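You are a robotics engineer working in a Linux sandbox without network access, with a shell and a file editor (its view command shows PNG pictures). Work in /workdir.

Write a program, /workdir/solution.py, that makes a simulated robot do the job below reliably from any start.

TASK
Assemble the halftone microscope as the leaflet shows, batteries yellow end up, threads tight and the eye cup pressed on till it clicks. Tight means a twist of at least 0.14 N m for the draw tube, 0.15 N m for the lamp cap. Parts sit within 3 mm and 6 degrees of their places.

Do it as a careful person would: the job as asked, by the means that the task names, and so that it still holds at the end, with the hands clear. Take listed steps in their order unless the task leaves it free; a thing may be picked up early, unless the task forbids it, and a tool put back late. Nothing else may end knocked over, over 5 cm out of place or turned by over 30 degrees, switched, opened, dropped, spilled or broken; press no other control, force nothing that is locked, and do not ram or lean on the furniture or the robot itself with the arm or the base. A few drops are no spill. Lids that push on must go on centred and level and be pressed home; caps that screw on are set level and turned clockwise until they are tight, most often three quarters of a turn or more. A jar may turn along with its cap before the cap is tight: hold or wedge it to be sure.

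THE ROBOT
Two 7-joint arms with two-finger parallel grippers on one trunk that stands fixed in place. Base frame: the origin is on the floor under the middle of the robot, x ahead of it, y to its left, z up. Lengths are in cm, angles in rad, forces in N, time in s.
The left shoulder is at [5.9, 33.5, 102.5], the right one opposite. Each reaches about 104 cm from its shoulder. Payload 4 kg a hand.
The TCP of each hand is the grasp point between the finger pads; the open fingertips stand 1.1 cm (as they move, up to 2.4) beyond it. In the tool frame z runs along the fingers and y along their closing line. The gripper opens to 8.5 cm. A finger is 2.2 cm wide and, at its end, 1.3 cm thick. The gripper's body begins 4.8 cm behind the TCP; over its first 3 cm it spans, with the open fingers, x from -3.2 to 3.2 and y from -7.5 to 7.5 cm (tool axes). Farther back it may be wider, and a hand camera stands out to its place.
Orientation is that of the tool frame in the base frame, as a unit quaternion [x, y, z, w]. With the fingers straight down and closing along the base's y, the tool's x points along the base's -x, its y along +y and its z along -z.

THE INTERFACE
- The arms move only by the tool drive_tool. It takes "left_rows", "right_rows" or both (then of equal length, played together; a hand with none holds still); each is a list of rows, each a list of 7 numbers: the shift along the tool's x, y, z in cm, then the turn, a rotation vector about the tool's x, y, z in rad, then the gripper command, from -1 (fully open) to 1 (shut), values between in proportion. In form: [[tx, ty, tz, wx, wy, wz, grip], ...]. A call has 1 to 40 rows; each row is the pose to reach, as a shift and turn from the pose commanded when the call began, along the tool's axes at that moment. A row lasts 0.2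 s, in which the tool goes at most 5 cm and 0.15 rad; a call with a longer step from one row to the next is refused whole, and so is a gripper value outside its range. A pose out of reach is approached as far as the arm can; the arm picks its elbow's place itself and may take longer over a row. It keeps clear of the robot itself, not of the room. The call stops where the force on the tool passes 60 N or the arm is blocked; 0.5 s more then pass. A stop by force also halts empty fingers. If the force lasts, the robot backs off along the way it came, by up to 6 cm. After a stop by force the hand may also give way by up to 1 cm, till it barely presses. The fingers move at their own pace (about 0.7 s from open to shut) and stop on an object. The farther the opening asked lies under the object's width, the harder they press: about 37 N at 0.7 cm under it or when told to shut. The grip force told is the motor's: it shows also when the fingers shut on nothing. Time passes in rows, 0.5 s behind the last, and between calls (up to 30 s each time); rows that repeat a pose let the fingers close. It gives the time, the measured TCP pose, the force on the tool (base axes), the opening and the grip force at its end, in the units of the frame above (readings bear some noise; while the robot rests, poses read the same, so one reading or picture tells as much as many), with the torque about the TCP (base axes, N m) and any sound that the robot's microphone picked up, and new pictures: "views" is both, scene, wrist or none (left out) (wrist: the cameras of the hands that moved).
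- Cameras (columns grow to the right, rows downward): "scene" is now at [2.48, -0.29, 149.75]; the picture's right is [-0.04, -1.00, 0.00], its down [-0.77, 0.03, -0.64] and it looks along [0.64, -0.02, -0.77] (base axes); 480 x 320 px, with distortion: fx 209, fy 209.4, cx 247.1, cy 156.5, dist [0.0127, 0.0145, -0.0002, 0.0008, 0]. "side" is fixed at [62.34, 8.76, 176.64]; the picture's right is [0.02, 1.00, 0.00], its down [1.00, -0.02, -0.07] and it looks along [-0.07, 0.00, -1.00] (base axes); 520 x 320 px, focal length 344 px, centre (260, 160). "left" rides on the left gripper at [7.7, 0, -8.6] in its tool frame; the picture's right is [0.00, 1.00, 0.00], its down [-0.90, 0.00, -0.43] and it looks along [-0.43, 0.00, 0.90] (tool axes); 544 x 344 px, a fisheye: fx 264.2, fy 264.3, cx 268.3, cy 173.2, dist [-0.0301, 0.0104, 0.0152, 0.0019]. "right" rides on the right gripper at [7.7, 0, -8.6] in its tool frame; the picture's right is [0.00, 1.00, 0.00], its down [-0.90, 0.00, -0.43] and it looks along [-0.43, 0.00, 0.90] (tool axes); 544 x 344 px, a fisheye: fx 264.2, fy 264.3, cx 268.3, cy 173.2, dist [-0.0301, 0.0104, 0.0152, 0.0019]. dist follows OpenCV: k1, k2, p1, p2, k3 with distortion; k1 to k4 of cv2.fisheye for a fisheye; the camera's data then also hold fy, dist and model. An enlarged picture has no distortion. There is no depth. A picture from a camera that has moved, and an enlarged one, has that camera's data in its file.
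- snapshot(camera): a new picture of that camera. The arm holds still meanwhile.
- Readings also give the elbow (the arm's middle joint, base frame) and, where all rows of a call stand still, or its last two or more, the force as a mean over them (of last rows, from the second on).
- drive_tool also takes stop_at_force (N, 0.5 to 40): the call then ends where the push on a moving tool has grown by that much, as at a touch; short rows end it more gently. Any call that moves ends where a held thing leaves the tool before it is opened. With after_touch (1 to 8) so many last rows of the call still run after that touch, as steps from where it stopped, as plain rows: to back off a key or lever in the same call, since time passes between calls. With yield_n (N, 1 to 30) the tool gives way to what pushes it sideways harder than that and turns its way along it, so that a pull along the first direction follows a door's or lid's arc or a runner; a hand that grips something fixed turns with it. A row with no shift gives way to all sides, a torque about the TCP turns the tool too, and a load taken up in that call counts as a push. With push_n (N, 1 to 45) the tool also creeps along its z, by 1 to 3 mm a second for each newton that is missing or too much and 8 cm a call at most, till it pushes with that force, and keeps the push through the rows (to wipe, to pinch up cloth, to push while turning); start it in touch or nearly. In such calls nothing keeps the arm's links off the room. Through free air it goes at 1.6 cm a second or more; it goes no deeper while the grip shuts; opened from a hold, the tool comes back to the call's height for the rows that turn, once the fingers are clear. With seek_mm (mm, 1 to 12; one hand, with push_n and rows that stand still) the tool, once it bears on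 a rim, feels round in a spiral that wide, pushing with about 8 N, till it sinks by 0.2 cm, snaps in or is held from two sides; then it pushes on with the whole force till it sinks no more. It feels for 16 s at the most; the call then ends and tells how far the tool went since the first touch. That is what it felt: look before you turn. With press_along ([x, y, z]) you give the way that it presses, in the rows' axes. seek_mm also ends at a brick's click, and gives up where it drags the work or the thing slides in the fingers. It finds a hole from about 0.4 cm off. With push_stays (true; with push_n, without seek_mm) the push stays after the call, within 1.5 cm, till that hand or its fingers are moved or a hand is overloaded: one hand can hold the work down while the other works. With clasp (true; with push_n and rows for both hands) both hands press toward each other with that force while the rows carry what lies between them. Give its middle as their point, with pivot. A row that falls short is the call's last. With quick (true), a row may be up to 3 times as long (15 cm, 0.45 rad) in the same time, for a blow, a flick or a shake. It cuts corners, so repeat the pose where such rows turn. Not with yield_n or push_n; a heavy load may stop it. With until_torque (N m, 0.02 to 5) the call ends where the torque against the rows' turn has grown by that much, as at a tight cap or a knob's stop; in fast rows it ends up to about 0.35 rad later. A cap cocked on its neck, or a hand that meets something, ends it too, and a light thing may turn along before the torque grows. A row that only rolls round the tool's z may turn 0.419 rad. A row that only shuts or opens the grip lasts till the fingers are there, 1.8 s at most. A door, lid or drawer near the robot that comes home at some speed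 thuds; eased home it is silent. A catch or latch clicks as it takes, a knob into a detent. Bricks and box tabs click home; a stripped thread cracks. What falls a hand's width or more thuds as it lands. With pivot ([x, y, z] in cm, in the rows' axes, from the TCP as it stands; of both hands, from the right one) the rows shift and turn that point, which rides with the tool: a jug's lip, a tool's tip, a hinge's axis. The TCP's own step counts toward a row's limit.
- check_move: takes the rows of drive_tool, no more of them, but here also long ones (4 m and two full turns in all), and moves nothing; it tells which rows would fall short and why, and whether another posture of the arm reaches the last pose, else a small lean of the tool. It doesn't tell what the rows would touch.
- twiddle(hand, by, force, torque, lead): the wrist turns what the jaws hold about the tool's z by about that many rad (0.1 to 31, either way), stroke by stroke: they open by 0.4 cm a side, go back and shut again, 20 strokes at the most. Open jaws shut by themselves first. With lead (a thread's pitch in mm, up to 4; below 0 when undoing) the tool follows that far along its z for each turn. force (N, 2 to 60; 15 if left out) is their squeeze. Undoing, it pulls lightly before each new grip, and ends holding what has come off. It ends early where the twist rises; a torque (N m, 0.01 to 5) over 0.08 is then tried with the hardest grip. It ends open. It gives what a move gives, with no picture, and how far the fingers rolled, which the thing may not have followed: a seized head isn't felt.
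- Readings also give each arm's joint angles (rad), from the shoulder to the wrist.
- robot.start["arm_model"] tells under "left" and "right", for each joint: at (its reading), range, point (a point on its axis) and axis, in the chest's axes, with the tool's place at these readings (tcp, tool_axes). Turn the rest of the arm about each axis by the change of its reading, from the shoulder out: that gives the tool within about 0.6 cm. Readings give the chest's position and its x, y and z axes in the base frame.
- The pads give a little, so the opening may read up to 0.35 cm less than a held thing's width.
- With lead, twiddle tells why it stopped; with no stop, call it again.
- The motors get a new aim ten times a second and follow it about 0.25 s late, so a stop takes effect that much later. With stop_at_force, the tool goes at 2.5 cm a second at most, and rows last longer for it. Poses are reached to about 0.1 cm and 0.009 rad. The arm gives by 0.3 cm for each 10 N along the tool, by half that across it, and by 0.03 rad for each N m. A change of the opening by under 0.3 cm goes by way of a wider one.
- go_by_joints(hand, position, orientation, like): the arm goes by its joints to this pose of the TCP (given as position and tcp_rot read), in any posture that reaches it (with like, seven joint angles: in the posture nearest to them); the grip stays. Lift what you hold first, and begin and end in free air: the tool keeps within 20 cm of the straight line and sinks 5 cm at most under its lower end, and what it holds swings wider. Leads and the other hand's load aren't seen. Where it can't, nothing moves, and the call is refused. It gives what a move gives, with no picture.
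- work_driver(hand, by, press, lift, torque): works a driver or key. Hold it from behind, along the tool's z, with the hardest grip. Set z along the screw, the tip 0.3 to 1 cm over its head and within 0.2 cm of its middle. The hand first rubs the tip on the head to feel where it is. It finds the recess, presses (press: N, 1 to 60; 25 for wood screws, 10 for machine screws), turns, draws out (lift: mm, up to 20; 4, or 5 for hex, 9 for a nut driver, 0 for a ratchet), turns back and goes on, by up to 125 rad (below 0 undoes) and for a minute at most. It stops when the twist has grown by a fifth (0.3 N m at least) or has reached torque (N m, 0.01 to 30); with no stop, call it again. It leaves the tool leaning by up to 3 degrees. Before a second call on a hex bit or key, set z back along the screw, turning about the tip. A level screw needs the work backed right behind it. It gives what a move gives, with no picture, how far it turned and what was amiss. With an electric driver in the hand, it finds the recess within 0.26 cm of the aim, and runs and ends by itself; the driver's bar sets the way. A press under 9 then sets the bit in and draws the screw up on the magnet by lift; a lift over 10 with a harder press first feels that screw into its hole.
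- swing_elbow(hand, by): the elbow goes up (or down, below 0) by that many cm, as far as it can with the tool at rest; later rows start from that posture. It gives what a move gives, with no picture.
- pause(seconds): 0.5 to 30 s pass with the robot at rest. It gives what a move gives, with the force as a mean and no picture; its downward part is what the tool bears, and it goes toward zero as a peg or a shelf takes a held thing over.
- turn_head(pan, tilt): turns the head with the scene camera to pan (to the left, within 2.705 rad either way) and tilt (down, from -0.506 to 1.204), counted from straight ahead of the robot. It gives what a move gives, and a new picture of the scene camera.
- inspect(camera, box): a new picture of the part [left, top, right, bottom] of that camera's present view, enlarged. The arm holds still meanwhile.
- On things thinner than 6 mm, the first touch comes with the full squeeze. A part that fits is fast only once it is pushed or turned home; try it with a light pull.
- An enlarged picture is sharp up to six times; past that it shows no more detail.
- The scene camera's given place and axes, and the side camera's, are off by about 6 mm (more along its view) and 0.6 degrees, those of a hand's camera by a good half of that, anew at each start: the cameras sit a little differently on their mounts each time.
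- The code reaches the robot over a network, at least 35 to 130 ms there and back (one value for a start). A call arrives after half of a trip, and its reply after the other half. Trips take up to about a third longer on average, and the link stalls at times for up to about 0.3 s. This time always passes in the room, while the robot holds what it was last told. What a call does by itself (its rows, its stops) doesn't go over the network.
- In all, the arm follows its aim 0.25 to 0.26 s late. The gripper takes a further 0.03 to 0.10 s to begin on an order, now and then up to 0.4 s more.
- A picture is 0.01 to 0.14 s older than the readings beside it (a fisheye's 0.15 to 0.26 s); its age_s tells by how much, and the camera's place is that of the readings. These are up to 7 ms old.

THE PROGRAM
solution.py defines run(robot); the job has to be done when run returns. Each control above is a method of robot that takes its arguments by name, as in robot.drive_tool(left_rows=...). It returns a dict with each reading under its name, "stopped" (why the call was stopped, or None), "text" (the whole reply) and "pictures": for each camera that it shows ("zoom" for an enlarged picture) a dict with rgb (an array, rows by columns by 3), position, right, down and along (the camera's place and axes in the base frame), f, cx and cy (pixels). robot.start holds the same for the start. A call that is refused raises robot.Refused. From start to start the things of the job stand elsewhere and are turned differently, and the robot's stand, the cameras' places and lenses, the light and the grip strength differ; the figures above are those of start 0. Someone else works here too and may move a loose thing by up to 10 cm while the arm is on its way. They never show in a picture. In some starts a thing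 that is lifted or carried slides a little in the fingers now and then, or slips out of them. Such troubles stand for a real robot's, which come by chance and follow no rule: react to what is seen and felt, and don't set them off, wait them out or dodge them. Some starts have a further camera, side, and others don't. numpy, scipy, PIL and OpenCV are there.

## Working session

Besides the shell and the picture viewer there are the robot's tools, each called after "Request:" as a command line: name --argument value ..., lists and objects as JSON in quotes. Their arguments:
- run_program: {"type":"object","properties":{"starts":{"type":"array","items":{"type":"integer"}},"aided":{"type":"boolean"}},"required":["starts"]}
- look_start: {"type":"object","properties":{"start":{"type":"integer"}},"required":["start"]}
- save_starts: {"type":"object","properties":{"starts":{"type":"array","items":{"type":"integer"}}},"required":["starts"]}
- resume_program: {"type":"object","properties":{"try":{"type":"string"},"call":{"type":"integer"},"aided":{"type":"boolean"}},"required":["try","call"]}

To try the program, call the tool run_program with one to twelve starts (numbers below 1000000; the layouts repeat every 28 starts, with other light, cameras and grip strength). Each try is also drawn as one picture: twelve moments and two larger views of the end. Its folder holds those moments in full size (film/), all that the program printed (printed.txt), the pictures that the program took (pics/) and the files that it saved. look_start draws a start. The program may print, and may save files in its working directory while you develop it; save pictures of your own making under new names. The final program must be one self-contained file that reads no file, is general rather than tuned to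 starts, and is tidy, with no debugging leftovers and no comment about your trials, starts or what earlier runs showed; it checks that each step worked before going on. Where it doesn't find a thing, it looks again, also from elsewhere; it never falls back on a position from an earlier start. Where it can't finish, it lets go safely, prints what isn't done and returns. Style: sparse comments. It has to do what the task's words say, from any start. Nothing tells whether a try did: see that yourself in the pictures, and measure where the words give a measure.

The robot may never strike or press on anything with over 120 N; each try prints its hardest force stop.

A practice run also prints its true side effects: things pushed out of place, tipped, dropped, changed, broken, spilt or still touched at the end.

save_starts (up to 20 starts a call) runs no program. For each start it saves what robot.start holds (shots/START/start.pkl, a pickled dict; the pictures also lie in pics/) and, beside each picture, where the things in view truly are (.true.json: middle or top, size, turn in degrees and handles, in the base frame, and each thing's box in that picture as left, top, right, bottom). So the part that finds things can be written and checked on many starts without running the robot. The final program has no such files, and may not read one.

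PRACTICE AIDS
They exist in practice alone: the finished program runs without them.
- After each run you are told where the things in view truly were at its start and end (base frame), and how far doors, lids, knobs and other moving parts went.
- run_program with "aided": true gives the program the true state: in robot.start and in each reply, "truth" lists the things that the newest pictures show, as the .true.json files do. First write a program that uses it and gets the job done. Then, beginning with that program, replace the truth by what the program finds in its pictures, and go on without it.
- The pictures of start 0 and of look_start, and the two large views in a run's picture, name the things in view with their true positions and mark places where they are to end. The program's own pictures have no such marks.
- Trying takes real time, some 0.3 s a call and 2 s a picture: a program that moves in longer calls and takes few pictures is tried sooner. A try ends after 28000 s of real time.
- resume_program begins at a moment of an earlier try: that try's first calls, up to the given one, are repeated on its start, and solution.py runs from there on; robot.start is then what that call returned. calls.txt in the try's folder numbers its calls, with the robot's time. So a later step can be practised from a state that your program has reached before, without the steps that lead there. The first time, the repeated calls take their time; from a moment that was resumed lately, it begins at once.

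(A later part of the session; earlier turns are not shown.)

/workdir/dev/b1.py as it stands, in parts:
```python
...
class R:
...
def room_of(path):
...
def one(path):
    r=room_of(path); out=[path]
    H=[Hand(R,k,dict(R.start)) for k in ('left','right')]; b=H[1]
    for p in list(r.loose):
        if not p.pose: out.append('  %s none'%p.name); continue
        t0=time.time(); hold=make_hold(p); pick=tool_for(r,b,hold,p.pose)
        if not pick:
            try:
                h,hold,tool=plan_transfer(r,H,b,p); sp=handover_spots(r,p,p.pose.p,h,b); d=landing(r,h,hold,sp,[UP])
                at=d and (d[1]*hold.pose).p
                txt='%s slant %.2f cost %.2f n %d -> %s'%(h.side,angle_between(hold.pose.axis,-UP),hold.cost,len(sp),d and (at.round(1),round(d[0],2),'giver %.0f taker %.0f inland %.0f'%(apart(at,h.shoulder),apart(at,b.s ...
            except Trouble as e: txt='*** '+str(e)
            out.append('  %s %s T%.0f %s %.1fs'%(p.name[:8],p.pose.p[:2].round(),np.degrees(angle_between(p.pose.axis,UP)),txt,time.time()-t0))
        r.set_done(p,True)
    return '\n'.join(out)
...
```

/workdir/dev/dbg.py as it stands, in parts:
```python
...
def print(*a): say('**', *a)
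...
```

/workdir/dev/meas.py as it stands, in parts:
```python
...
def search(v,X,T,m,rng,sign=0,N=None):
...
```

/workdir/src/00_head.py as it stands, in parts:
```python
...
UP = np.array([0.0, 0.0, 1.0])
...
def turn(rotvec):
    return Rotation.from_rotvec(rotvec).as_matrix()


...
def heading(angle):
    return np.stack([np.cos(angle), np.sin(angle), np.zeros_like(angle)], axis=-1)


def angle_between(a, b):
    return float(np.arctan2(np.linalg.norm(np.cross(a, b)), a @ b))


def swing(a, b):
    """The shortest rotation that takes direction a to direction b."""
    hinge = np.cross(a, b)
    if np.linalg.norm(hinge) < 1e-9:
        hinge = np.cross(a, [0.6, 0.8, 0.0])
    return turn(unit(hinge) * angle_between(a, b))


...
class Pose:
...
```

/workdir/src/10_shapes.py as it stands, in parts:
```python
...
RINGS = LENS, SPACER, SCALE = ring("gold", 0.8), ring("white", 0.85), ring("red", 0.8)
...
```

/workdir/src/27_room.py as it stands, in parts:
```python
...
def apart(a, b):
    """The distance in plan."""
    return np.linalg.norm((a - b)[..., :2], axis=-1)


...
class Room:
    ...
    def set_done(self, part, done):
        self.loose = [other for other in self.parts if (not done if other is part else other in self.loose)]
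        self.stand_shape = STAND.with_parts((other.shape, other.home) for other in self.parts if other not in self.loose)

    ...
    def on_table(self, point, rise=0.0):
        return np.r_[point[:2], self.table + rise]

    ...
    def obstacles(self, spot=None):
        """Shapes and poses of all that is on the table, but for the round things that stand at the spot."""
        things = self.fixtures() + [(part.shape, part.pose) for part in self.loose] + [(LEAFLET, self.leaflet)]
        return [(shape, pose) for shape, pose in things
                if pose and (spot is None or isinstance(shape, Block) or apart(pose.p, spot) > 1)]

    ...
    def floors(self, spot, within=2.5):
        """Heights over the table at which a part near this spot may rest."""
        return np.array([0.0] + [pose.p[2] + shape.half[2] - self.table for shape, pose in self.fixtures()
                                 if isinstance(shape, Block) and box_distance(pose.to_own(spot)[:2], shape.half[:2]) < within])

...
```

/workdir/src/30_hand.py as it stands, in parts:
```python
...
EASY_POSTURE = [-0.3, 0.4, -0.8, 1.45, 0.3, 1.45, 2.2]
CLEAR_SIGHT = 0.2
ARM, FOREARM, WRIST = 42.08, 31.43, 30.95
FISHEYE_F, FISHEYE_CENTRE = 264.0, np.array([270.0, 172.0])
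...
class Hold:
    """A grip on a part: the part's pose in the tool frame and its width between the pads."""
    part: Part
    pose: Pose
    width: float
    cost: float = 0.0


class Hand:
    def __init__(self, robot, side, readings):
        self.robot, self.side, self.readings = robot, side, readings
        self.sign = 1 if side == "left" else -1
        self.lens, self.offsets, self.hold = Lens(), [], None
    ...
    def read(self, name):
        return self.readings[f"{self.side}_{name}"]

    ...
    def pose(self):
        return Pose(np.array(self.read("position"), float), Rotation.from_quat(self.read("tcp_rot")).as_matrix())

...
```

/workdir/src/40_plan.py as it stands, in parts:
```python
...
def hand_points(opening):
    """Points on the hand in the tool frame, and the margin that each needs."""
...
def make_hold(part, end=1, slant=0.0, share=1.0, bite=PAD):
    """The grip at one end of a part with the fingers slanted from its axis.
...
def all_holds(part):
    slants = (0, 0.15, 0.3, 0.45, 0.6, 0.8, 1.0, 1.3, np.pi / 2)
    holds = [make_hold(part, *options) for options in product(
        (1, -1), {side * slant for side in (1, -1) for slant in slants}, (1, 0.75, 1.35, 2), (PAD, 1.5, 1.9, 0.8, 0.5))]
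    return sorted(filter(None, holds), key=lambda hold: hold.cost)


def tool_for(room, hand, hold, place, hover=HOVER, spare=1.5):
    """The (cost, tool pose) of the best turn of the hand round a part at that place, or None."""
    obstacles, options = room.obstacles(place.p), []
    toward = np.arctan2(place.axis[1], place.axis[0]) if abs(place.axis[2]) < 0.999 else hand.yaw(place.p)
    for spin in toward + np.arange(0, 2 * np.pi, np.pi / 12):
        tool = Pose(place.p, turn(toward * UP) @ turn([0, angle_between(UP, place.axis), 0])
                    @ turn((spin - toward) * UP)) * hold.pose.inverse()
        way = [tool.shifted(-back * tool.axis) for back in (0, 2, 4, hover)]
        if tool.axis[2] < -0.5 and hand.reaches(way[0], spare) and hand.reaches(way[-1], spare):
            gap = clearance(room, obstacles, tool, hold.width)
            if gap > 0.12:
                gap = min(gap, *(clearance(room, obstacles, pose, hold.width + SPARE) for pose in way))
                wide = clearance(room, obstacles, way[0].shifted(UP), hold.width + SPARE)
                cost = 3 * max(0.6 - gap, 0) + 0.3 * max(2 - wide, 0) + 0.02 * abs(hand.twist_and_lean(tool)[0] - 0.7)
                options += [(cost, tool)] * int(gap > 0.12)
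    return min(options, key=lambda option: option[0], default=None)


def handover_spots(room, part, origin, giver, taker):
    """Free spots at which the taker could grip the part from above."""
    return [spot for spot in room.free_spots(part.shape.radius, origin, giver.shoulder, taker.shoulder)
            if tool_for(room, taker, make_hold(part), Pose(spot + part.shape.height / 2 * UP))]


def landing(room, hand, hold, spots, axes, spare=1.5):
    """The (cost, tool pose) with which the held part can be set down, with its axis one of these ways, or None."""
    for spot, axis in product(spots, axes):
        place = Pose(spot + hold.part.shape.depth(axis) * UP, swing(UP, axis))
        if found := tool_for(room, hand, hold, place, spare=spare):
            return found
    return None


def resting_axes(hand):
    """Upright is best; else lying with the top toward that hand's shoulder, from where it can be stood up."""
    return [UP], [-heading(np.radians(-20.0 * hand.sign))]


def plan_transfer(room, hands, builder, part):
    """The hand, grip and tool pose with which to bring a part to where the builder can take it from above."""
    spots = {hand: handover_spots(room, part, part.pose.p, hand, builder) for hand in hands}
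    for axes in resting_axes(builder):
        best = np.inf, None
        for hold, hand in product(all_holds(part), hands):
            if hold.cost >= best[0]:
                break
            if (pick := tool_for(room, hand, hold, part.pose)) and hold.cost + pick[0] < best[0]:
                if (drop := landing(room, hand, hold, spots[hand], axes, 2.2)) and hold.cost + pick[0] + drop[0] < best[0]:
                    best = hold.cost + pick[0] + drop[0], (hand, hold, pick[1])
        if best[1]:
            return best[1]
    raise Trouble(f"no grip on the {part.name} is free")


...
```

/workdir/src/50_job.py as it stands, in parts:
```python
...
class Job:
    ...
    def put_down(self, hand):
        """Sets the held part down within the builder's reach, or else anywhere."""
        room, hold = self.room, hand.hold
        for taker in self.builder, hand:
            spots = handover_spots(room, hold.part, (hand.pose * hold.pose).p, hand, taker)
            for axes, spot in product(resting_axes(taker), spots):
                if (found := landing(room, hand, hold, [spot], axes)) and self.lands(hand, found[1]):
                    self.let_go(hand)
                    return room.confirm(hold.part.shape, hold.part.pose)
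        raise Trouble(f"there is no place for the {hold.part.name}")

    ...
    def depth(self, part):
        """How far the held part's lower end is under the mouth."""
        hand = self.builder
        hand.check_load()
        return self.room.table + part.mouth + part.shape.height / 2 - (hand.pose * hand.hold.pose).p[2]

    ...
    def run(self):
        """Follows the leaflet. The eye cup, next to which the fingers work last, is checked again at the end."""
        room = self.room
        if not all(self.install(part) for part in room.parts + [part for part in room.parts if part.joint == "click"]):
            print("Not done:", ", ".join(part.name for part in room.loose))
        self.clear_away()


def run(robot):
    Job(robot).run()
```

Request:
run_program --starts '[43,10,11,16,19,71,42,36]'

```text
start 43: the program ran to its end; ended at 1624 s after 828 calls; force stops 0; side effects: none; picture: runs/025_start43/film.png
truly, at the start (base frame, cm): microscope stand middle [74.1, -26.5, 79.8], turned -121.0 degrees; objective lens middle [58.8, 22.1, 75.6], turned 161.0 degrees; spacer ring middle [61.9, -14.2, 74.7], turned -53.0 degrees; scale ring middle [78.2, -7.9, 74.7], turned -160.0 degrees; eyepiece middle [66.0, 20.2, 76.9], turned -14.0 degrees; lamp battery middle [74.7, 25.7, 76.5], turned 12.0 degrees; lamp battery middle [63.0, 4.8, 77.4], turned 144.0 degrees; draw tube middle [81.6, 11.8, 76.4], turned 110.0 degrees; eye cup middle [60.3, -3.1, 75.9], turned 163.0 degrees; lamp cap middle [60.2, 10.3, 75.9], turned -16.0 degrees; microscope parts board middle [69.0, 9.0, 75.5], turned -90.0 degrees
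truly, at the end (base frame, cm): microscope stand middle [70.9, -27.4, 79.8], turned -120.0 degrees; objective lens middle [72.4, -25.0, 78.3], turned -179.0 degrees; spacer ring middle [72.4, -25.0, 79.7], turned -109.0 degrees; scale ring middle [72.3, -25.0, 81.1], turned 147.0 degrees; eyepiece middle [72.4, -25.0, 85.6], turned -55.0 degrees; lamp battery middle [68.9, -31.1, 78.3], turned -73.0 degrees; lamp battery middle [68.8, -31.0, 83.3], turned 110.0 degrees; draw tube middle [72.3, -25.0, 83.2], turned -87.0 degrees; eye cup middle [72.4, -25.0, 87.9], turned 176.0 degrees; lamp cap middle [68.9, -31.1, 85.8], turned 56.0 degrees
truly, parts that move: plate cleaner flip lid turns from 0 (shut) to 140 (open) degrees: 125 at the start, 125 to 125 on the way, 125 at the end
 304 ** objective lens: the right hand was stopped: stopped in row 1 (right hand): the held thing left the tool; the commanded pose is now the measured one
1624 end: loose 0, grip 31.7, 1 1 1 0.40 1 1 1 1 0.26, real 2037 s cpu 421

start 10: the program ran to its end; ended at 1276 s after 673 calls; force stops 0; side effects: none; picture: runs/025_start10/film.png
truly, at the start (base frame, cm): microscope stand middle [68.5, -21.6, 79.8], turned 58.0 degrees; objective lens middle [65.7, -7.8, 74.7], turned -56.0 degrees; spacer ring middle [53.6, -8.2, 74.7], turned 63.0 degrees; scale ring middle [57.4, 5.1, 75.6], turned 21.0 degrees; eyepiece middle [72.3, 15.8, 76.0], turned -45.0 degrees; lamp battery middle [55.0, -13.8, 76.5], turned 135.0 degrees; lamp battery middle [77.3, -5.4, 76.5], turned 40.0 degrees; draw tube middle [80.0, 1.2, 76.4], turned -139.0 degrees; eye cup middle [70.0, 28.4, 75.5], turned -173.0 degrees; lamp cap middle [56.3, -0.7, 75.9], turned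 -166.0 degrees; microscope parts board middle [60.4, 12.5, 75.5], turned -87.0 degrees
truly, at the end (base frame, cm): microscope stand middle [68.6, -21.5, 79.8], turned 58.0 degrees; objective lens middle [67.1, -23.9, 78.3], turned -115.0 degrees; spacer ring middle [67.1, -23.9, 79.7], turned 33.0 degrees; scale ring middle [67.1, -23.9, 81.1], turned 8.0 degrees; eyepiece middle [67.1, -23.9, 85.6], turned 124.0 degrees; lamp battery middle [70.8, -18.0, 78.3], turned 130.0 degrees; lamp battery middle [70.8, -18.0, 83.3], turned 157.0 degrees; draw tube middle [67.1, -23.9, 83.2], turned -51.0 degrees; eye cup middle [67.1, -23.9, 87.9], turned 113.0 degrees; lamp cap middle [70.8, -18.0, 85.8], turned -95.0 degrees
truly, parts that move: plate cleaner flip lid turns from 0 (shut) to 140 (open) degrees: 125 at the start, 125 to 125 on the way, 125 at the end
1276 end: loose 0, grip 29.4, 1 1 1 0.31 1 1 1 1 0.27, real 1772 s cpu 336

start 11: the program ran to its end; ended at 1525 s after 756 calls; force stops 0; side effects: none; picture: runs/025_start11/film.png
truly, at the start (base frame, cm): microscope stand middle [58.6, -8.6, 79.8], turned 177.0 degrees; objective lens middle [55.5, 22.7, 75.6], turned 179.0 degrees; spacer ring middle [58.5, -21.6, 74.7], turned 161.0 degrees; scale ring middle [48.1, 35.8, 74.7], turned 0.0 degrees; eyepiece middle [73.9, 25.2, 76.0], turned 82.0 degrees; lamp battery middle [73.1, 5.8, 76.5], turned 117.0 degrees; lamp battery middle [68.9, -11.3, 76.5], turned -178.0 degrees; draw tube middle [46.9, 4.4, 76.8], turned 64.0 degrees; eye cup middle [75.0, 17.5, 75.0], turned -43.0 degrees; lamp cap middle [54.0, 7.0, 75.9], turned -110.0 degrees; microscope parts board middle [58.7, 16.1, 75.5], turned -87.0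 degrees
truly, at the end (base frame, cm): microscope stand middle [58.7, -8.6, 79.8], turned 176.0 degrees; objective lens middle [61.5, -8.8, 78.3], turned 149.0 degrees; spacer ring middle [61.5, -8.8, 79.7], turned 176.0 degrees; scale ring middle [61.4, -8.8, 81.1], turned -52.0 degrees; eyepiece middle [61.5, -8.8, 85.6], turned 44.0 degrees; lamp battery middle [54.4, -8.3, 78.3], turned 104.0 degrees; lamp battery middle [54.5, -8.4, 83.3], turned 19.0 degrees; draw tube middle [61.4, -8.8, 83.2], turned -142.0 degrees; eye cup middle [61.5, -8.8, 87.9], turned -160.0 degrees; lamp cap middle [54.5, -8.4, 85.8], turned 9.0 degrees
truly, parts that move: plate cleaner flip lid turns from 0 (shut) to 140 (open) degrees: 125 at the start, 125 to 125 on the way, 125 at the end
 390 ** scale ring: the fingers missed the scale ring
 401 identify [48.12 35.79 74.64] 0.01 True
 401 ** scale ring: the scale ring is not where it was
 512   seat scale ring False 0.17 None None home no truth
1525 end: loose 0, grip 23.5, 1 1 1 0.28 1 1 1 1 0.26, real 1965 s cpu 433

start 16: the program ran to its end; ended at 1296 s after 700 calls; force stops 0; side effects: none; picture: runs/025_start16/film.png
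truly, at the start (base frame, cm): microscope stand middle [63.1, -34.7, 79.8], turned -93.0 degrees; objective lens middle [56.4, 15.5, 74.7], turned 74.0 degrees; spacer ring middle [53.8, -39.7, 74.7], turned 3.0 degrees; scale ring middle [47.8, -23.8, 74.7], turned -13.0 degrees; eyepiece middle [60.8, -14.9, 76.9], turned 166.0 degrees; lamp battery middle [55.8, -18.1, 76.5], turned 112.0 degrees; lamp battery middle [59.2, -7.1, 77.4], turned 17.0 degrees; draw tube middle [69.3, 15.4, 76.8], turned 159.0 degrees; eye cup middle [69.6, -17.6, 75.4], turned -147.0 degrees; lamp cap middle [50.6, -14.1, 75.9], turned -93.0 degrees; microscope parts board middle [59.0, -1.0, 75.5], turned -90.0 degrees
truly, at the end (base frame, cm): microscope stand middle [63.1, -34.7, 79.8], turned -94.0 degrees; objective lens middle [63.3, -31.9, 78.3], turned 132.0 degrees; spacer ring middle [63.3, -31.9, 79.7], turned 8.0 degrees; scale ring middle [63.3, -31.9, 81.1], turned -28.0 degrees; eyepiece middle [63.3, -31.9, 85.6], turned -71.0 degrees; lamp battery middle [62.8, -38.9, 83.3], turned 98.0 degrees; lamp battery middle [62.8, -38.9, 78.3], turned -13.0 degrees; draw tube middle [63.3, -31.9, 83.2], turned -60.0 degrees; eye cup middle [63.3, -31.9, 87.9], turned -132.0 degrees; lamp cap middle [62.8, -38.9, 85.8], turned 165.0 degrees
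truly, parts that move: plate cleaner flip lid turns from 0 (shut) to 140 (open) degrees: 125 at the start, 125 to 125 on the way, 125 at the end
 934 ** lamp cap: the fingers missed the lamp cap
 944 identify [ 50.62 -14.13  75.91] 0.10 True
 944 ** lamp cap: the lamp cap is not where it was
1060   seat lamp cap False 0.12 None None home no truth
1296 end: loose 0, grip 42.5, 1 1 1 0.31 1 1 1 1 0.26, real 1789 s cpu 369

start 19: the program ran to its end; ended at 1385 s after 724 calls; force stops 0; side effects: none; picture: runs/025_start19/film.png
truly, at the start (base frame, cm): microscope stand middle [66.6, -27.6, 79.8], turned 152.0 degrees; objective lens middle [62.2, 26.7, 75.6], turned 136.0 degrees; spacer ring middle [67.9, 12.2, 75.6], turned 131.0 degrees; scale ring middle [75.2, -10.7, 74.7], turned -75.0 degrees; eyepiece middle [56.6, 8.9, 76.0], turned 82.0 degrees; lamp battery middle [60.2, 0.3, 76.5], turned -65.0 degrees; lamp battery middle [65.9, 1.8, 77.4], turned -151.0 degrees; draw tube middle [70.4, 20.4, 77.3], turned -151.0 degrees; eye cup middle [62.4, -14.1, 75.0], turned 26.0 degrees; lamp cap middle [84.7, 29.6, 75.0], turned -161.0 degrees; microscope parts board middle [69.0, 15.6, 75.5], turned -93.0 degrees
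truly, at the end (base frame, cm): microscope stand middle [66.6, -27.6, 79.8], turned 152.0 degrees; objective lens middle [69.0, -28.9, 78.3], turned -141.0 degrees; spacer ring middle [69.1, -28.9, 79.7], turned -179.0 degrees; scale ring middle [69.0, -29.0, 81.1], turned -92.0 degrees; eyepiece middle [69.1, -28.9, 85.6], turned 52.0 degrees; lamp battery middle [62.9, -25.7, 78.3], turned -98.0 degrees; lamp battery middle [62.9, -25.6, 83.3], turned -175.0 degrees; draw tube middle [69.1, -28.9, 83.2], turned -149.0 degrees; eye cup middle [69.1, -28.9, 87.9], turned 11.0 degrees; lamp cap middle [62.9, -25.6, 85.8], turned 37.0 degrees
1385 end: loose 0, grip 34.1, 1 1 1 0.43 1 1 1 1 0.27, real 1842 s cpu 373

start 71: the program ran to its end; ended at 1588 s after 840 calls; force stops 0; side effects: none; picture: runs/025_start71/film.png
truly, at the start (base frame, cm): microscope stand middle [74.1, -26.5, 79.8], turned -121.0 degrees; objective lens middle [58.8, 22.1, 75.6], turned 161.0 degrees; spacer ring middle [61.9, -14.2, 74.7], turned -53.0 degrees; scale ring middle [78.2, -7.9, 74.7], turned -160.0 degrees; eyepiece middle [66.0, 20.2, 76.9], turned -14.0 degrees; lamp battery middle [74.7, 25.7, 76.5], turned 12.0 degrees; lamp battery middle [63.0, 4.8, 77.4], turned 144.0 degrees; draw tube middle [81.6, 11.8, 76.4], turned 110.0 degrees; eye cup middle [60.3, -3.1, 75.9], turned 163.0 degrees; lamp cap middle [60.2, 10.3, 75.9], turned -16.0 degrees; microscope parts board middle [69.0, 9.0, 75.5], turned -90.0 degrees
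truly, at the end (base frame, cm): microscope stand middle [70.4, -27.5, 79.8], turned -122.0 degrees; objective lens middle [71.9, -25.1, 78.3], turned -142.0 degrees; spacer ring middle [71.8, -25.1, 79.7], turned -99.0 degrees; scale ring middle [71.8, -25.1, 81.1], turned 85.0 degrees; eyepiece middle [71.8, -25.1, 85.6], turned -49.0 degrees; lamp battery middle [68.1, -31.0, 78.3], turned -81.0 degrees; lamp battery middle [68.2, -31.0, 83.3], turned 112.0 degrees; draw tube middle [71.9, -25.1, 83.2], turned -86.0 degrees; eye cup middle [71.8, -25.1, 87.9], turned -174.0 degrees; lamp cap middle [68.2, -31.0, 85.8], turned 49.0 degrees
truly, parts that move: plate cleaner flip lid turns from 0 (shut) to 140 (open) degrees: 125 at the start, 125 to 125 on the way, 125 at the end
 481 ** scale ring: the right hand was stopped: stopped in row 1 (right hand): the held thing left the tool; the commanded pose is now the measured one
1588 end: loose 0, grip 33.5, 1 1 1 0.39 1 1 1 1 0.26, real 2038 s cpu 429

start 42: the program ran to its end; ended at 2269 s after 1186 calls; force stops 0; side effects: none; picture: runs/025_start42/film.png
truly, at the start (base frame, cm): microscope stand middle [66.9, -28.8, 79.8], turned 13.0 degrees; objective lens middle [75.4, -4.8, 74.7], turned 177.0 degrees; spacer ring middle [54.8, -22.8, 74.7], turned 93.0 degrees; scale ring middle [56.8, 20.5, 75.6], turned 162.0 degrees; eyepiece middle [74.2, 9.9, 75.4], turned -87.0 degrees; lamp battery middle [66.3, -7.0, 76.5], turned 112.0 degrees; lamp battery middle [59.9, 27.5, 76.5], turned -13.0 degrees; draw tube middle [65.0, -14.0, 76.4], turned 71.0 degrees; eye cup middle [51.3, 30.7, 75.0], turned -87.0 degrees; lamp cap middle [49.3, -24.4, 75.0], turned -113.0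 degrees; microscope parts board middle [59.0, 9.0, 75.5], turned -90.0 degrees
truly, at the end (base frame, cm): microscope stand middle [67.0, -28.7, 79.8], turned 13.0 degrees; objective lens middle [64.2, -29.4, 78.3], turned -1.0 degrees; spacer ring middle [64.2, -29.4, 79.7], turned 77.0 degrees; scale ring middle [64.2, -29.4, 81.1], turned 120.0 degrees; eyepiece middle [64.3, -29.4, 85.6], turned -30.0 degrees; lamp battery middle [71.0, -27.8, 78.3], turned 145.0 degrees; lamp battery middle [71.0, -27.8, 83.3], turned -68.0 degrees; draw tube middle [64.2, -29.4, 83.2], turned -123.0 degrees; eye cup middle [64.3, -29.4, 87.9], turned -145.0 degrees; lamp cap middle [71.1, -27.8, 85.8], turned 27.0 degrees
truly, parts that move: plate cleaner flip lid turns from 0 (shut) to 140 (open) degrees: 125 at the start, 125 to 125 on the way, 125 at the end
 173 ** objective lens: the right hand was stopped: stopped in row 1 (right hand): the held thing left the tool; the commanded pose is now the measured one
 463 ** spacer ring: the spacer ring has left the fingers
 586   seat spacer ring False 0.39 None None home no truth
 819 ** scale ring: the right hand was stopped: stopped in row 8 (right hand): the held thing left the tool; the commanded pose is now the measured one
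1404 ** eyepiece: the right hand was stopped: stopped in row 9 (right hand): the held thing left the tool; the commanded pose is now the measured one
1546 ** eyepiece: the right hand was stopped: stopped in row 5 (right hand): the held thing left the tool; the commanded pose is now the measured one
2269 end: loose 0, grip 33.1, 1 1 1 0.34 1 1 1 1 0.28, real 2818 s cpu 829

start 36: the program ran to its end; ended at 1166 s after 625 calls; force stops 0; side effects: none; picture: runs/025_start36/film.png
truly, at the start (base frame, cm): microscope stand middle [62.2, -30.4, 79.8], turned -174.0 degrees; objective lens middle [51.8, -6.1, 75.6], turned -150.0 degrees; spacer ring middle [50.1, -26.0, 74.7], turned -77.0 degrees; scale ring middle [67.4, -12.5, 74.7], turned -51.0 degrees; eyepiece middle [59.0, -12.7, 75.4], turned -170.0 degrees; lamp battery middle [48.4, -18.0, 76.5], turned 9.0 degrees; lamp battery middle [63.3, -6.4, 77.4], turned 102.0 degrees; draw tube middle [55.3, 20.4, 77.3], turned 173.0 degrees; eye cup middle [61.3, -19.2, 75.0], turned -55.0 degrees; lamp cap middle [47.6, 18.7, 75.9], turned 155.0 degrees; microscope parts board middle [58.3, 6.5, 75.5], turned -82.0 degrees; leaflet middle [82.5, 10.6, 87.3], turned -91.0 degrees
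truly, at the end (base frame, cm): microscope stand middle [62.2, -30.3, 79.8], turned -174.0 degrees; objective lens middle [65.0, -30.1, 78.3], turned -178.0 degrees; spacer ring middle [65.0, -30.1, 79.7], turned -85.0 degrees; scale ring middle [65.0, -30.1, 81.1], turned -67.0 degrees; eyepiece middle [65.0, -30.1, 85.6], turned -143.0 degrees; lamp battery middle [58.1, -30.8, 83.3], turned -9.0 degrees; lamp battery middle [58.0, -30.8, 78.3], turned 75.0 degrees; draw tube middle [65.0, -30.1, 83.2], turned -57.0 degrees; eye cup middle [65.0, -30.1, 87.9], turned -67.0 degrees; lamp cap middle [58.0, -30.8, 85.8], turned -108.0 degrees
truly, parts that move: plate cleaner flip lid turns from 0 (shut) to 140 (open) degrees: 125 at the start, 125 to 125 on the way, 125 at the end
1166 end: loose 0, grip 29.9, 1 1 1 0.27 1 1 1 1 0.27, real 1690 s cpu 315
```

```bash
cd /workdir; for s in 42 43 71; do echo "== $s"; grep -B3 -A1 -E "\*\* .*(left the|has left)" runs/025_start$s/log.txt | grep -v "  ! " | cut -c1-190; done; echo; grep -h " hold " runs/025_*/log.txt | awk '{ if ($0 ~ /\[/) print }' | python3 -c "
import sys,re
for l in sys.stdin:
    v=[float(x) for x in re.search(r'\[(.*?)\]',l).group(1).split()]; tip=float(re.search(r'tip ([0-9.]+)',l).group(1)); met=float(re.search(r'met ([0-9.]+)',l).group(1))
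    if max(map(abs,v))>0.15 or tip>0.02 or met<0.52: print(l.rstrip())
"
```

```text
== 42
 164   took right slant 0.15 off [-0.02 -0.    0.02] w 2.40/2.40 33.0 [0.312, 1.319, -0.511, 0.494]
 173    move right at [74.36 -4.83 84.03] goal [56.07 -8.29 84.14] turn [ 0.19 -0.    1.24] [0.311, 1.213, -0.517, 0.518, 0.574, 1.354, 2.433] [43.59, -21.53, 117.54]
 173 ** objective lens: the right hand was stopped: stopped in row 1 (right hand): the held thing left the tool; the commanded pose is now the measured one
 225 map 16 stand [ 66.96 -28.77  73.97] board [59.02  8.99 73.97] leaflet [95.34  5.8  84.16]
--
 442 spacer ring at [ 54.79 -22.79  74.67] no truth
 456   took right slant 0.00 off [-0.18  0.    0.15] w 2.36/2.40 32.9 [-0.147, 0.88, -0.588, 1.651]
 463 ** spacer ring: the spacer ring has left the fingers
 513 map 16 stand [ 66.97 -28.78  73.97] board [58.96  9.01 73.97] leaflet [95.09  6.05 84.16]
--
 815   took right slant 0.00 off [-0.09  0.   -0.1 ] w 2.40/2.40 32.6 [0.449, 1.185, -0.761, 0.951]
 819    move right at [58.85 -6.74 86.5 ] goal [ 64.13 -29.36  88.57] turn [-0.    0.01  0.22] [0.112, 0.955, -0.792, 1.196, 0.675, 1.243, 2.021] [39.9, -29.83, 127.03]
 819 ** scale ring: the right hand was stopped: stopped in row 8 (right hand): the held thing left the tool; the commanded pose is now the measured one
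 871 map 16 stand [ 66.97 -28.77  73.97] board [58.97  9.02 73.97] leaflet [95.09  6.05 84.16]
--
1399   took right slant 0.00 off [-0.06  0.    0.16] w 2.81/2.88 32.8 [0.576, 1.096, -0.393, 0.906]
1404    move right at [ 59.96 -10.73  90.57] goal [ 64.16 -29.4   94.4 ] turn [0.   0.01 0.31] [0.202, 0.796, -0.387, 1.176, 0.293, 1.215, 2.154] [35.39, -27.63, 132.24]
1404 ** eyepiece: the right hand was stopped: stopped in row 9 (right hand): the held thing left the tool; the commanded pose is now the measured one
1455 map 16 stand [ 66.94 -28.75  73.97] board [58.97  9.   73.97] leaflet [95.34  5.8  84.16]
--
1544   took right slant 0.00 off [-0.02 -0.   -0.08] w 2.85/2.88 32.9 [0.407, 1.016, -0.433, 1.124]
1546    move right at [57.08  1.77 86.49] goal [57.    1.79 86.46] turn [ 0.   -0.01  0.  ] [0.398, 0.937, -0.463, 1.049, 0.387, 1.234, 2.136] [37.41, -20.32, 127.73]
1546 ** eyepiece: the right hand was stopped: stopped in row 5 (right hand): the held thing left the tool; the commanded pose is now the measured one
1597 map 16 stand [ 66.96 -28.74  73.97] board [58.98  9.   73.97] leaflet [95.34  5.8  84.16]
== 43
 301   took right slant 0.00 off [ 0.07  0.   -0.08] w 2.42/2.40 31.8 [0.291, 0.941, -0.248, 1.335]
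 304    move right at [58.52 -9.33 84.1 ] goal [ 72.88 -24.89  88.59] turn [-0.    0.    0.04] [0.283, 0.843, -0.272, 1.281, 0.236, 1.052, 1.15] [35.91, -24.73, 130.51]
 304 ** objective lens: the right hand was stopped: stopped in row 1 (right hand): the held thing left the tool; the commanded pose is now the measured one
 364 map 16 stand [ 71.49 -27.25  73.97] board [68.98  8.98 73.97] leaflet [103.37  -1.75  84.17]
== 71
 478   took right slant 0.00 off [ 0.12  0.   -0.08] w 2.36/2.40 33.8 [0.188, 1.1, -0.389, 0.997]
 481    move right at [ 66.29 -11.24  84.05] goal [ 72.33 -24.99  88.6 ] turn [-0.01  0.    1.01] [0.188, 1.014, -0.41, 0.948, 0.372, 1.246, 2.171] [40.92, -26.92, 124.97]
 481 ** scale ring: the right hand was stopped: stopped in row 1 (right hand): the held thing left the tool; the commanded pose is now the measured one
 535 map 16 stand [ 70.91 -27.31  73.98] board [69.03  8.97 73.98] leaflet [103.37  -1.75  84.17]

 843   hold eye cup [-0.    0.   -0.24] tip 0.00 met 0.64 no truth
 992   hold second battery [ 0.04 -0.   -0.29] tip 0.00 met 0.49 no truth
1270   hold second battery [0.   0.   0.16] tip 0.00 met 0.75 no truth
 454   hold draw tube [ 0.17 -0.   -0.08] tip 0.01 met 0.72 no truth
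 708   hold eyepiece [ 0.  -0.   0.4] tip 0.00 met 0.80 no truth
 648   hold spacer ring [-0.04  0.   -0.29] tip 0.00 met 0.66 no truth
2091   hold lamp cap [0.   0.   0.49] tip 0.00 met 0.73 no truth
 634   hold scale ring [ 0.   -0.    0.31] tip 0.00 met 0.82 no truth
1015   hold eyepiece [-0.   -0.    0.16] tip 0.00 met 0.73 no truth
1063   hold eyepiece [ 0.   -0.    0.73] tip 0.00 met 0.68 no truth
```

```bash
cd /workdir; cut -c1-175 runs/025_start42/log.txt | grep -v "  ! " | head -75
```

```text
  50 map 16 stand [ 66.81 -28.3   74.  ] board [59.32  8.85 74.  ] leaflet [95.34  6.05 84.19]
  89 stand [ 66.94 -28.76  73.97] no truth [-0.2  -0.17  0.71]
  89 parts objec(75,-5 0.49) space(55,-23 0.86) scale(57,21 0.80) draw (65,-14 0.57) eyepi(74,10 0.39) eye c(51,31 0.81) first(66,-7 0.44) secon(60,28 0.50) lamp (49,-24 0.53)
 132 objective lens at [75.47 -4.83 74.67] no truth
 164   took right slant 0.15 off [-0.02 -0.    0.02] w 2.40/2.40 33.0 [0.312, 1.319, -0.511, 0.494]
 173    move right at [74.36 -4.83 84.03] goal [56.07 -8.29 84.14] turn [ 0.19 -0.    1.24] [0.311, 1.213, -0.517, 0.518, 0.574, 1.354, 2.433] [43.59, -21.53, 117.54]
 173 ** objective lens: the right hand was stopped: stopped in row 1 (right hand): the held thing left the tool; the commanded pose is now the measured one
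 225 map 16 stand [ 66.96 -28.77  73.97] board [59.02  8.99 73.97] leaflet [95.34  5.8  84.16]
 256 stand [ 66.94 -28.76  73.97] no truth [-0.2  -0.17  0.71]
 256 parts objec(74,1 0.55) space(55,-23 0.85) scale(57,21 0.79) draw (65,-14 0.59) eyepi(74,10 0.40) eye c(51,31 0.83) first(66,-7 0.47) secon(60,28 0.59) lamp (49,-24 0.51)
 311 mount left [ 0.25  0.01 -0.72] [ 1.44  1.73 -0.64]
 328 objective lens at [73.68  1.42 74.67] no truth
 354   took left slant 0.15 off [-0.2 -0.  -0.1] w 2.39/2.40 32.6 [0.325, 1.337, -0.716, 0.531]
 365   hold objective lens [-0.01 -0.   -0.04] tip 0.00 met 0.80 no truth
 390 objective lens at [56.35 -9.23 74.67] no truth
 401   took right slant 0.00 off [ 0.03  0.   -0.  ] w 2.37/2.40 32.8 [0.279, 0.908, -0.291, 1.424]
 408   hold objective lens [0.   0.   0.02] tip 0.00 met 0.80 no truth
 414    touch [-0.03  0.04 -0.69] F [0.1, 0.1, 1.0]
 419    pressed 1 [ 0.04 -0.04 -0.68] F [-0.8, -0.4, 6.7]
 428   seat objective lens True 0.72 [ 0.   -0.02  0.1 ] tilt 0.01 home no truth
 442 spacer ring at [ 54.79 -22.79  74.67] no truth
 456   took right slant 0.00 off [-0.18  0.    0.15] w 2.36/2.40 32.9 [-0.147, 0.88, -0.588, 1.651]
 463 ** spacer ring: the spacer ring has left the fingers
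 513 map 16 stand [ 66.97 -28.78  73.97] board [58.96  9.01 73.97] leaflet [95.09  6.05 84.16]
 548 stand [ 66.94 -28.75  73.97] no truth [-0.2  -0.17  0.71]
 548 parts space(62,-27 0.84) scale(57,21 0.78) draw (65,-14 0.58) eyepi(74,10 0.39) eye c(51,31 0.83) first(66,-7 0.45) secon(60,28 0.50) lamp (49,-25 0.55)
 586   seat spacer ring False 0.39 None None home no truth
 599 spacer ring at [ 61.83 -27.42  75.67] no truth
 638   took right slant 0.15 off [-0.01  0.   -0.01] w 2.36/2.40 33.1 [-0.127, 0.894, -0.522, 1.546]
 648   hold spacer ring [-0.04  0.   -0.29] tip 0.00 met 0.66 no truth
 665 spacer ring at [ 56.94 -18.99  74.67] no truth
 678   took right slant 0.00 off [-0.05 -0.    0.02] w 2.32/2.40 32.8 [-0.087, 0.942, -0.635, 1.536]
 685   hold spacer ring [-0.    0.   -0.05] tip 0.00 met 0.71 no truth
 698    touch [-0.05  0.07 -0.64] F [1.0, -0.3, 0.2]
 702    pressed 1 [ 0.03  0.1  -0.65] F [0.2, -1.7, 5.4]
 712   seat spacer ring True 0.56 [-0.03 -0.01  0.01] tilt 0.00 home no truth
 729 scale ring at [56.79 20.49 75.57] no truth
 764   took left slant 0.00 off [ 0.06 -0.    0.24] w 2.38/2.40 32.3 [-0.182, 0.958, -0.756, 1.545]
 776   hold scale ring [-0.   -0.   -0.03] tip 0.00 met 0.81 no truth
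 801 scale ring at [54.99 10.13 75.57] no truth
 815   took right slant 0.00 off [-0.09  0.   -0.1 ] w 2.40/2.40 32.6 [0.449, 1.185, -0.761, 0.951]
 819    move right at [58.85 -6.74 86.5 ] goal [ 64.13 -29.36  88.57] turn [-0.    0.01  0.22] [0.112, 0.955, -0.792, 1.196, 0.675, 1.243, 2.021] [39.9, -29.83, 127.03]
 819 ** scale ring: the right hand was stopped: stopped in row 8 (right hand): the held thing left the tool; the commanded pose is now the measured one
 871 map 16 stand [ 66.97 -28.77  73.97] board [58.97  9.02 73.97] leaflet [95.09  6.05 84.16]
 905 stand [ 66.97 -28.78  73.97] no truth [-0.2  -0.17  0.71]
 905 parts scale(56,5 0.81) draw (65,-14 0.57) eyepi(74,10 0.42) eye c(51,31 0.84) first(66,-7 0.46) secon(60,28 0.50) lamp (49,-25 0.53)
 944 scale ring at [56.2   5.41 75.57] no truth
 958   took right slant 0.00 off [0.12 0.   0.01] w 2.38/2.40 32.8 [0.337, 1.173, -0.826, 1.038]
 968   hold scale ring [0.   0.   0.04] tip 0.00 met 0.84 no truth
 981    touch [-0.   -0.05 -0.72] F [0.2, 0.5, 0.2]
 985    pressed 1 [ 0.05  0.01 -0.72] F [-1.3, -1.4, 4.6]
 996   seat scale ring True 0.76 [-0.03  0.02  0.01] tilt 0.00 home no truth
1008 draw tube at [ 65.03 -14.    76.37] no truth
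1026   took right slant 0.00 off [-0.01 -0.    0.12] w 3.08/3.04 32.5 [-0.003, 1.115, -0.77, 1.1]
1034   hold draw tube [-0.    0.    0.01] tip 0.00 met 0.65 no truth
1047    touch [ 0.01 -0.02 -0.32] F [-0.1, -0.8, -0.2]
1188    twists 0.34 z 85.93 17 17 10 3 0 25 22 22 27 42
1200   seat draw tube True 0.59 [-0.    0.02  0.04] tilt 0.00 home no truth
1215 eyepiece at [74.19  9.95 75.37] no truth
1257   took left slant 2.14 off [-0.04  0.   -0.11] w 2.24/2.28 32.2 [0.515, 0.948, 0.101, 1.492]
1273   hold eyepiece [ 0.03 -0.   -0.05] tip 0.00 met 0.76 no truth
1298 eyepiece at [52.27 13.35 76.27] no truth
1341   took left slant 0.60 off [ 0.02  0.   -0.15] w 2.84/2.88 33.1 [0.632, 1.044, -0.471, 2.14]
1358   hold eyepiece [-0. -0. -0.] tip 0.00 met 0.72 no truth
1383 eyepiece at [55.13 10.28 76.87] no truth
1399   took right slant 0.00 off [-0.06  0.    0.16] w 2.81/2.88 32.8 [0.576, 1.096, -0.393, 0.906]
1404    move right at [ 59.96 -10.73  90.57] goal [ 64.16 -29.4   94.4 ] turn [0.   0.01 0.31] [0.202, 0.796, -0.387, 1.176, 0.293, 1.215, 2.154] [35.39, -27.63, 132.24]
1404 ** eyepiece: the right hand was stopped: stopped in row 9 (right hand): the held thing left the tool; the commanded pose is now the measured one
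1455 map 16 stand [ 66.94 -28.75  73.97] board [58.97  9.   73.97] leaflet [95.34  5.8  84.16]
1494 stand [ 66.93 -28.76  73.97] no truth [-0.2  -0.17  0.71]
1494 parts eyepi(57,2 0.65) eye c(51,31 0.80) first(66,-7 0.44) secon(60,28 0.58) lamp (49,-24 0.56)
1529 eyepiece at [57.06  1.71 76.87] no truth
1544   took right slant 0.00 off [-0.02 -0.   -0.08] w 2.85/2.88 32.9 [0.407, 1.016, -0.433, 1.124]
1546    move right at [57.08  1.77 86.49] goal [57.    1.79 86.46] turn [ 0.   -0.01  0.  ] [0.398, 0.937, -0.463, 1.049, 0.387, 1.234, 2.136] [37.41, -20.32, 127.73]
1546 ** eyepiece: the right hand was stopped: stopped in row 5 (right hand): the held thing left the tool; the commanded pose is now the measured one
```

```bash
cd /workdir; python - <<'EOF'
def sub(path, old, new):
    s=open(path).read(); assert s.count(old)==1,(path,old,s.count(old)); open(path,'w').write(s.replace(old,new))
P='src/40_plan.py'; H='src/30_hand.py'
sub(H,'''    cost: float = 0.0

''','''    cost: float = 0.0

    def suits(self, axis):
        """Whether the part's axis can point that way without the tool leaning too far."""
        return abs(angle_between(axis, UP) - angle_between(self.pose.axis, -UP)) < MOST_LEAN

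''')
sub(H,'CLEAR_SIGHT = 0.2\n','CLEAR_SIGHT, MOST_LEAN = 0.2, np.pi / 3\n')
sub(P,'if tool.axis[2] < -0.5 and','if angle_between(tool.axis, -UP) < MOST_LEAN and')
sub(P,'''        for hold, hand in product(all_holds(part), hands):
''','''        for hold, hand in product([hold for hold in all_holds(part) if hold.suits(part.pose.axis) and hold.suits(axis)], hands):
''')
sub(P,'    for axes in resting_axes(builder):\n','    for axis in resting_axes(builder):\n')
sub(P,'spots[hand], axes, 2.2)','spots[hand], axis, 2.2)')
sub(P,'''def landing(room, hand, hold, spots, axes, spare=1.5):
    """The (cost, tool pose) with which the held part can be set down, with its axis one of these ways, or None."""
    for spot, axis in product(spots, axes):''','''def landing(room, hand, hold, spots, axis, spare=1.5):
    """The (cost, tool pose) with which the held part can be set down with its axis that way, or None."""
    for spot in spots:''')
sub(P,'return [UP], [-heading(np.radians(-20.0 * hand.sign))]','return UP, -heading(np.radians(-20.0 * hand.sign))')
J='src/50_job.py'
sub(J,'''            for axes, spot in product(resting_axes(taker), spots):
                if (found := landing(room, hand, hold, [spot], axes))''','''            for axis, spot in product(resting_axes(taker), spots):
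                if (found := landing(room, hand, hold, [spot], axis))''')
EOF
sed -i 's/landing(r,h,hold,sp,\[UP\])/landing(r,h,hold,sp,UP)/' dev/b1.py
cat > dev/b2.py <<'EOF'
exec(open('/workdir/dev/b1.py').read().split('def one')[0])
r=room_of(sys.argv[1])
H=[Hand(R,k,dict(R.start)) for k in ('left','right')]; b=H[1]
def chain(job):
    k,xy,tilt,hd=job
    for j,q in enumerate(r.parts): r.set_done(q,j<k)
    p=r.parts[k]; keep=p.pose
    for q in r.loose:
        if q is not p and q.pose and apart(q.pose.p,np.r_[xy,0])<5: q.pose=None
    ax=turn(hd*UP)@turn([0,tilt,0])@UP
    p.pose=Pose(r.on_table(np.array(xy),r.floors(np.r_[xy,74.],0).max()+p.shape.depth(ax)),swing(UP,ax)); steps=[]; t0=time.time()
    try:
        for _ in range(5):
            if tool_for(r,b,make_hold(p),p.pose): steps.append('OK'); break
            h,hold,tool=plan_transfer(r,H,b,p); sp=handover_spots(r,p,p.pose.p,h,b); p.pose=None
            d=next(filter(None,(landing(r,h,hold,sp,a) for a in resting_axes(b))))
            p.pose=d[1]*hold.pose
            if p.shape in RINGS and p.pose.axis[2]<0: p.pose=Pose(p.pose.p,swing(UP,-p.pose.axis))
            steps.append('%s%.1f(%.1f)->%.0f,%.0f T%.0f'%(h.side[0],angle_between(hold.pose.axis,-UP),hold.cost,*p.pose.p[:2],np.degrees(angle_between(p.pose.axis,UP))))
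    except Trouble as e: steps.append('*** '+str(e))
    p.pose=keep
    return '%s %s T%.0f h%.1f: %s %.0fs'%(p.name[:8],xy,np.degrees(tilt),hd,' '.join(steps),time.time()-t0)
jobs=[(k,xy,tilt,hd) for k in (0,3,4,5,6,8) for xy in ((58.,-14.),(76.,28.)) for tilt,hd in ((np.pi,0),(np.pi/2,0.2),(np.pi/2,1.7),(np.pi/2,4.5)) if not (k==0 and tilt>2)]
with mp.Pool(2) as pool:
    for o in pool.imap(chain,jobs): print(o,flush=True)
EOF
OMP_NUM_THREADS=1 timeout 570 python dev/b2.py runs/025_start16/views.pkl
```

```text
objectiv (58.0, -14.0) T90 h0.2: l1.6(3.6)->55,0 T90 l1.6(3.6)->55,0 T90 l1.6(3.6)->55,0 T90 l1.6(3.6)->55,0 T90 l1.6(3.6)->55,0 T90 119s
objectiv (58.0, -14.0) T90 h1.7: l1.6(3.6)->55,0 T90 l1.6(3.6)->55,0 T90 l1.6(3.6)->55,0 T90 l1.6(3.6)->55,0 T90 l1.6(3.6)->55,0 T90 119s
objectiv (58.0, -14.0) T90 h4.5: l1.6(3.6)->55,0 T90 l1.6(3.6)->55,0 T90 l1.6(3.6)->55,0 T90 l1.6(3.6)->55,0 T90 l1.6(3.6)->55,0 T90 101s
objectiv (76.0, 28.0) T90 h0.2: l1.8(3.0)->55,10 T90 l1.6(3.6)->55,10 T90 l1.6(3.6)->55,10 T90 l1.6(3.6)->55,10 T90 l1.6(3.6)->55,10 T90 100s
objectiv (76.0, 28.0) T90 h1.7: l1.6(3.6)->55,10 T90 l1.6(3.6)->55,10 T90 l1.6(3.6)->55,10 T90 l1.6(3.6)->55,10 T90 l1.6(3.6)->55,10 T90 134s
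objectiv (76.0, 28.0) T90 h4.5: l1.6(3.6)->55,10 T90 l1.6(3.6)->55,10 T90 l1.6(3.6)->55,10 T90 l1.6(3.6)->55,10 T90 l1.6(3.6)->55,10 T90 142s
draw tub (58.0, -14.0) T180 h0.0: r2.1(2.1)->52,-26 T90 l0.6(1.6)->55,0 T0 OK 85s
draw tub (58.0, -14.0) T90 h0.2: l2.1(2.5)->55,0 T90 r0.6(1.2)->55,0 T0 OK 74s
draw tub (58.0, -14.0) T90 h1.7: r1.0(2.3)->58,-20 T0 OK 34s
draw tub (58.0, -14.0) T90 h4.5: r0.6(1.2)->58,-20 T0 OK 30s
```

```bash
cd /workdir; cat > dev/b3.py <<'EOF'
exec(open('/workdir/dev/b2.py').read().split('jobs=[')[0])
import cProfile,pstats
print(len(hand_points(3.0)[0]), len(r.obstacles()))
cProfile.run("print(chain((3,(58.,-14.),np.pi/2,4.5)))",'/tmp/prof')
pstats.Stats('/tmp/prof').sort_stats('cumtime').print_stats(22)
EOF
OMP_NUM_THREADS=1 timeout 570 python dev/b3.py runs/025_start16/views.pkl | cut -c1-150
```

```text
1028 15
draw tub (58.0, -14.0) T90 h4.5: r0.6(1.2)->58,-20 T0 OK 28s
Mon Dec 21 17:58:17 2026    /tmp/prof

         2991433 function calls in 27.557 seconds

   Ordered by: cumulative time
   List reduced from 184 to 22 due to restriction <22>

   ncalls  tottime  percall  cumtime  percall filename:lineno(function)
        1    0.000    0.000   27.568   27.568 {built-in method builtins.exec}
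        1    0.000    0.000   27.568   27.568 <string>:1(<module>)
        1    0.000    0.000   27.568   27.568 <string>:4(chain)
       59    0.214    0.004   25.050    0.425 /workdir/src/40_plan.py:97(tool_for)
        3    0.003    0.001   23.460    7.820 /workdir/src/40_plan.py:115(handover_spots)
     3647    0.098    0.000   20.074    0.006 /workdir/src/40_plan.py:20(clearance)
        1    0.003    0.003   19.514   19.514 /workdir/src/40_plan.py:135(plan_transfer)
     3647    0.191    0.000   19.458    0.005 /workdir/src/27_room.py:92(distance)
    50792    0.189    0.000   18.804    0.000 /workdir/src/27_room.py:93(<genexpr>)
    32581    1.844    0.000   13.532    0.000 /workdir/src/10_shapes.py:96(distance)
    47274    3.531    0.000   13.124    0.000 /workdir/src/10_shapes.py:108(box_distance)
     2950    0.014    0.000   12.841    0.004 /workdir/src/40_plan.py:108(<genexpr>)
   116482    8.707    0.000    8.707    0.000 {method 'reduce' of 'numpy.ufunc' objects}
    48423    0.117    0.000    5.680    0.000 {method 'max' of 'numpy.ndarray' objects}
    14597    0.022    0.000    4.110    0.000 /workdir/src/10_shapes.py:139(distance)
     1597    0.107    0.000    2.740    0.002 /workdir/src/30_hand.py:83(reaches)
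     2132    0.090    0.000    2.635    0.001 /workdir/src/30_hand.py:77(twist_and_lean)
    47274    2.200    0.000    2.200    0.000 /workdir/src/00_head.py:65(to_own)
```

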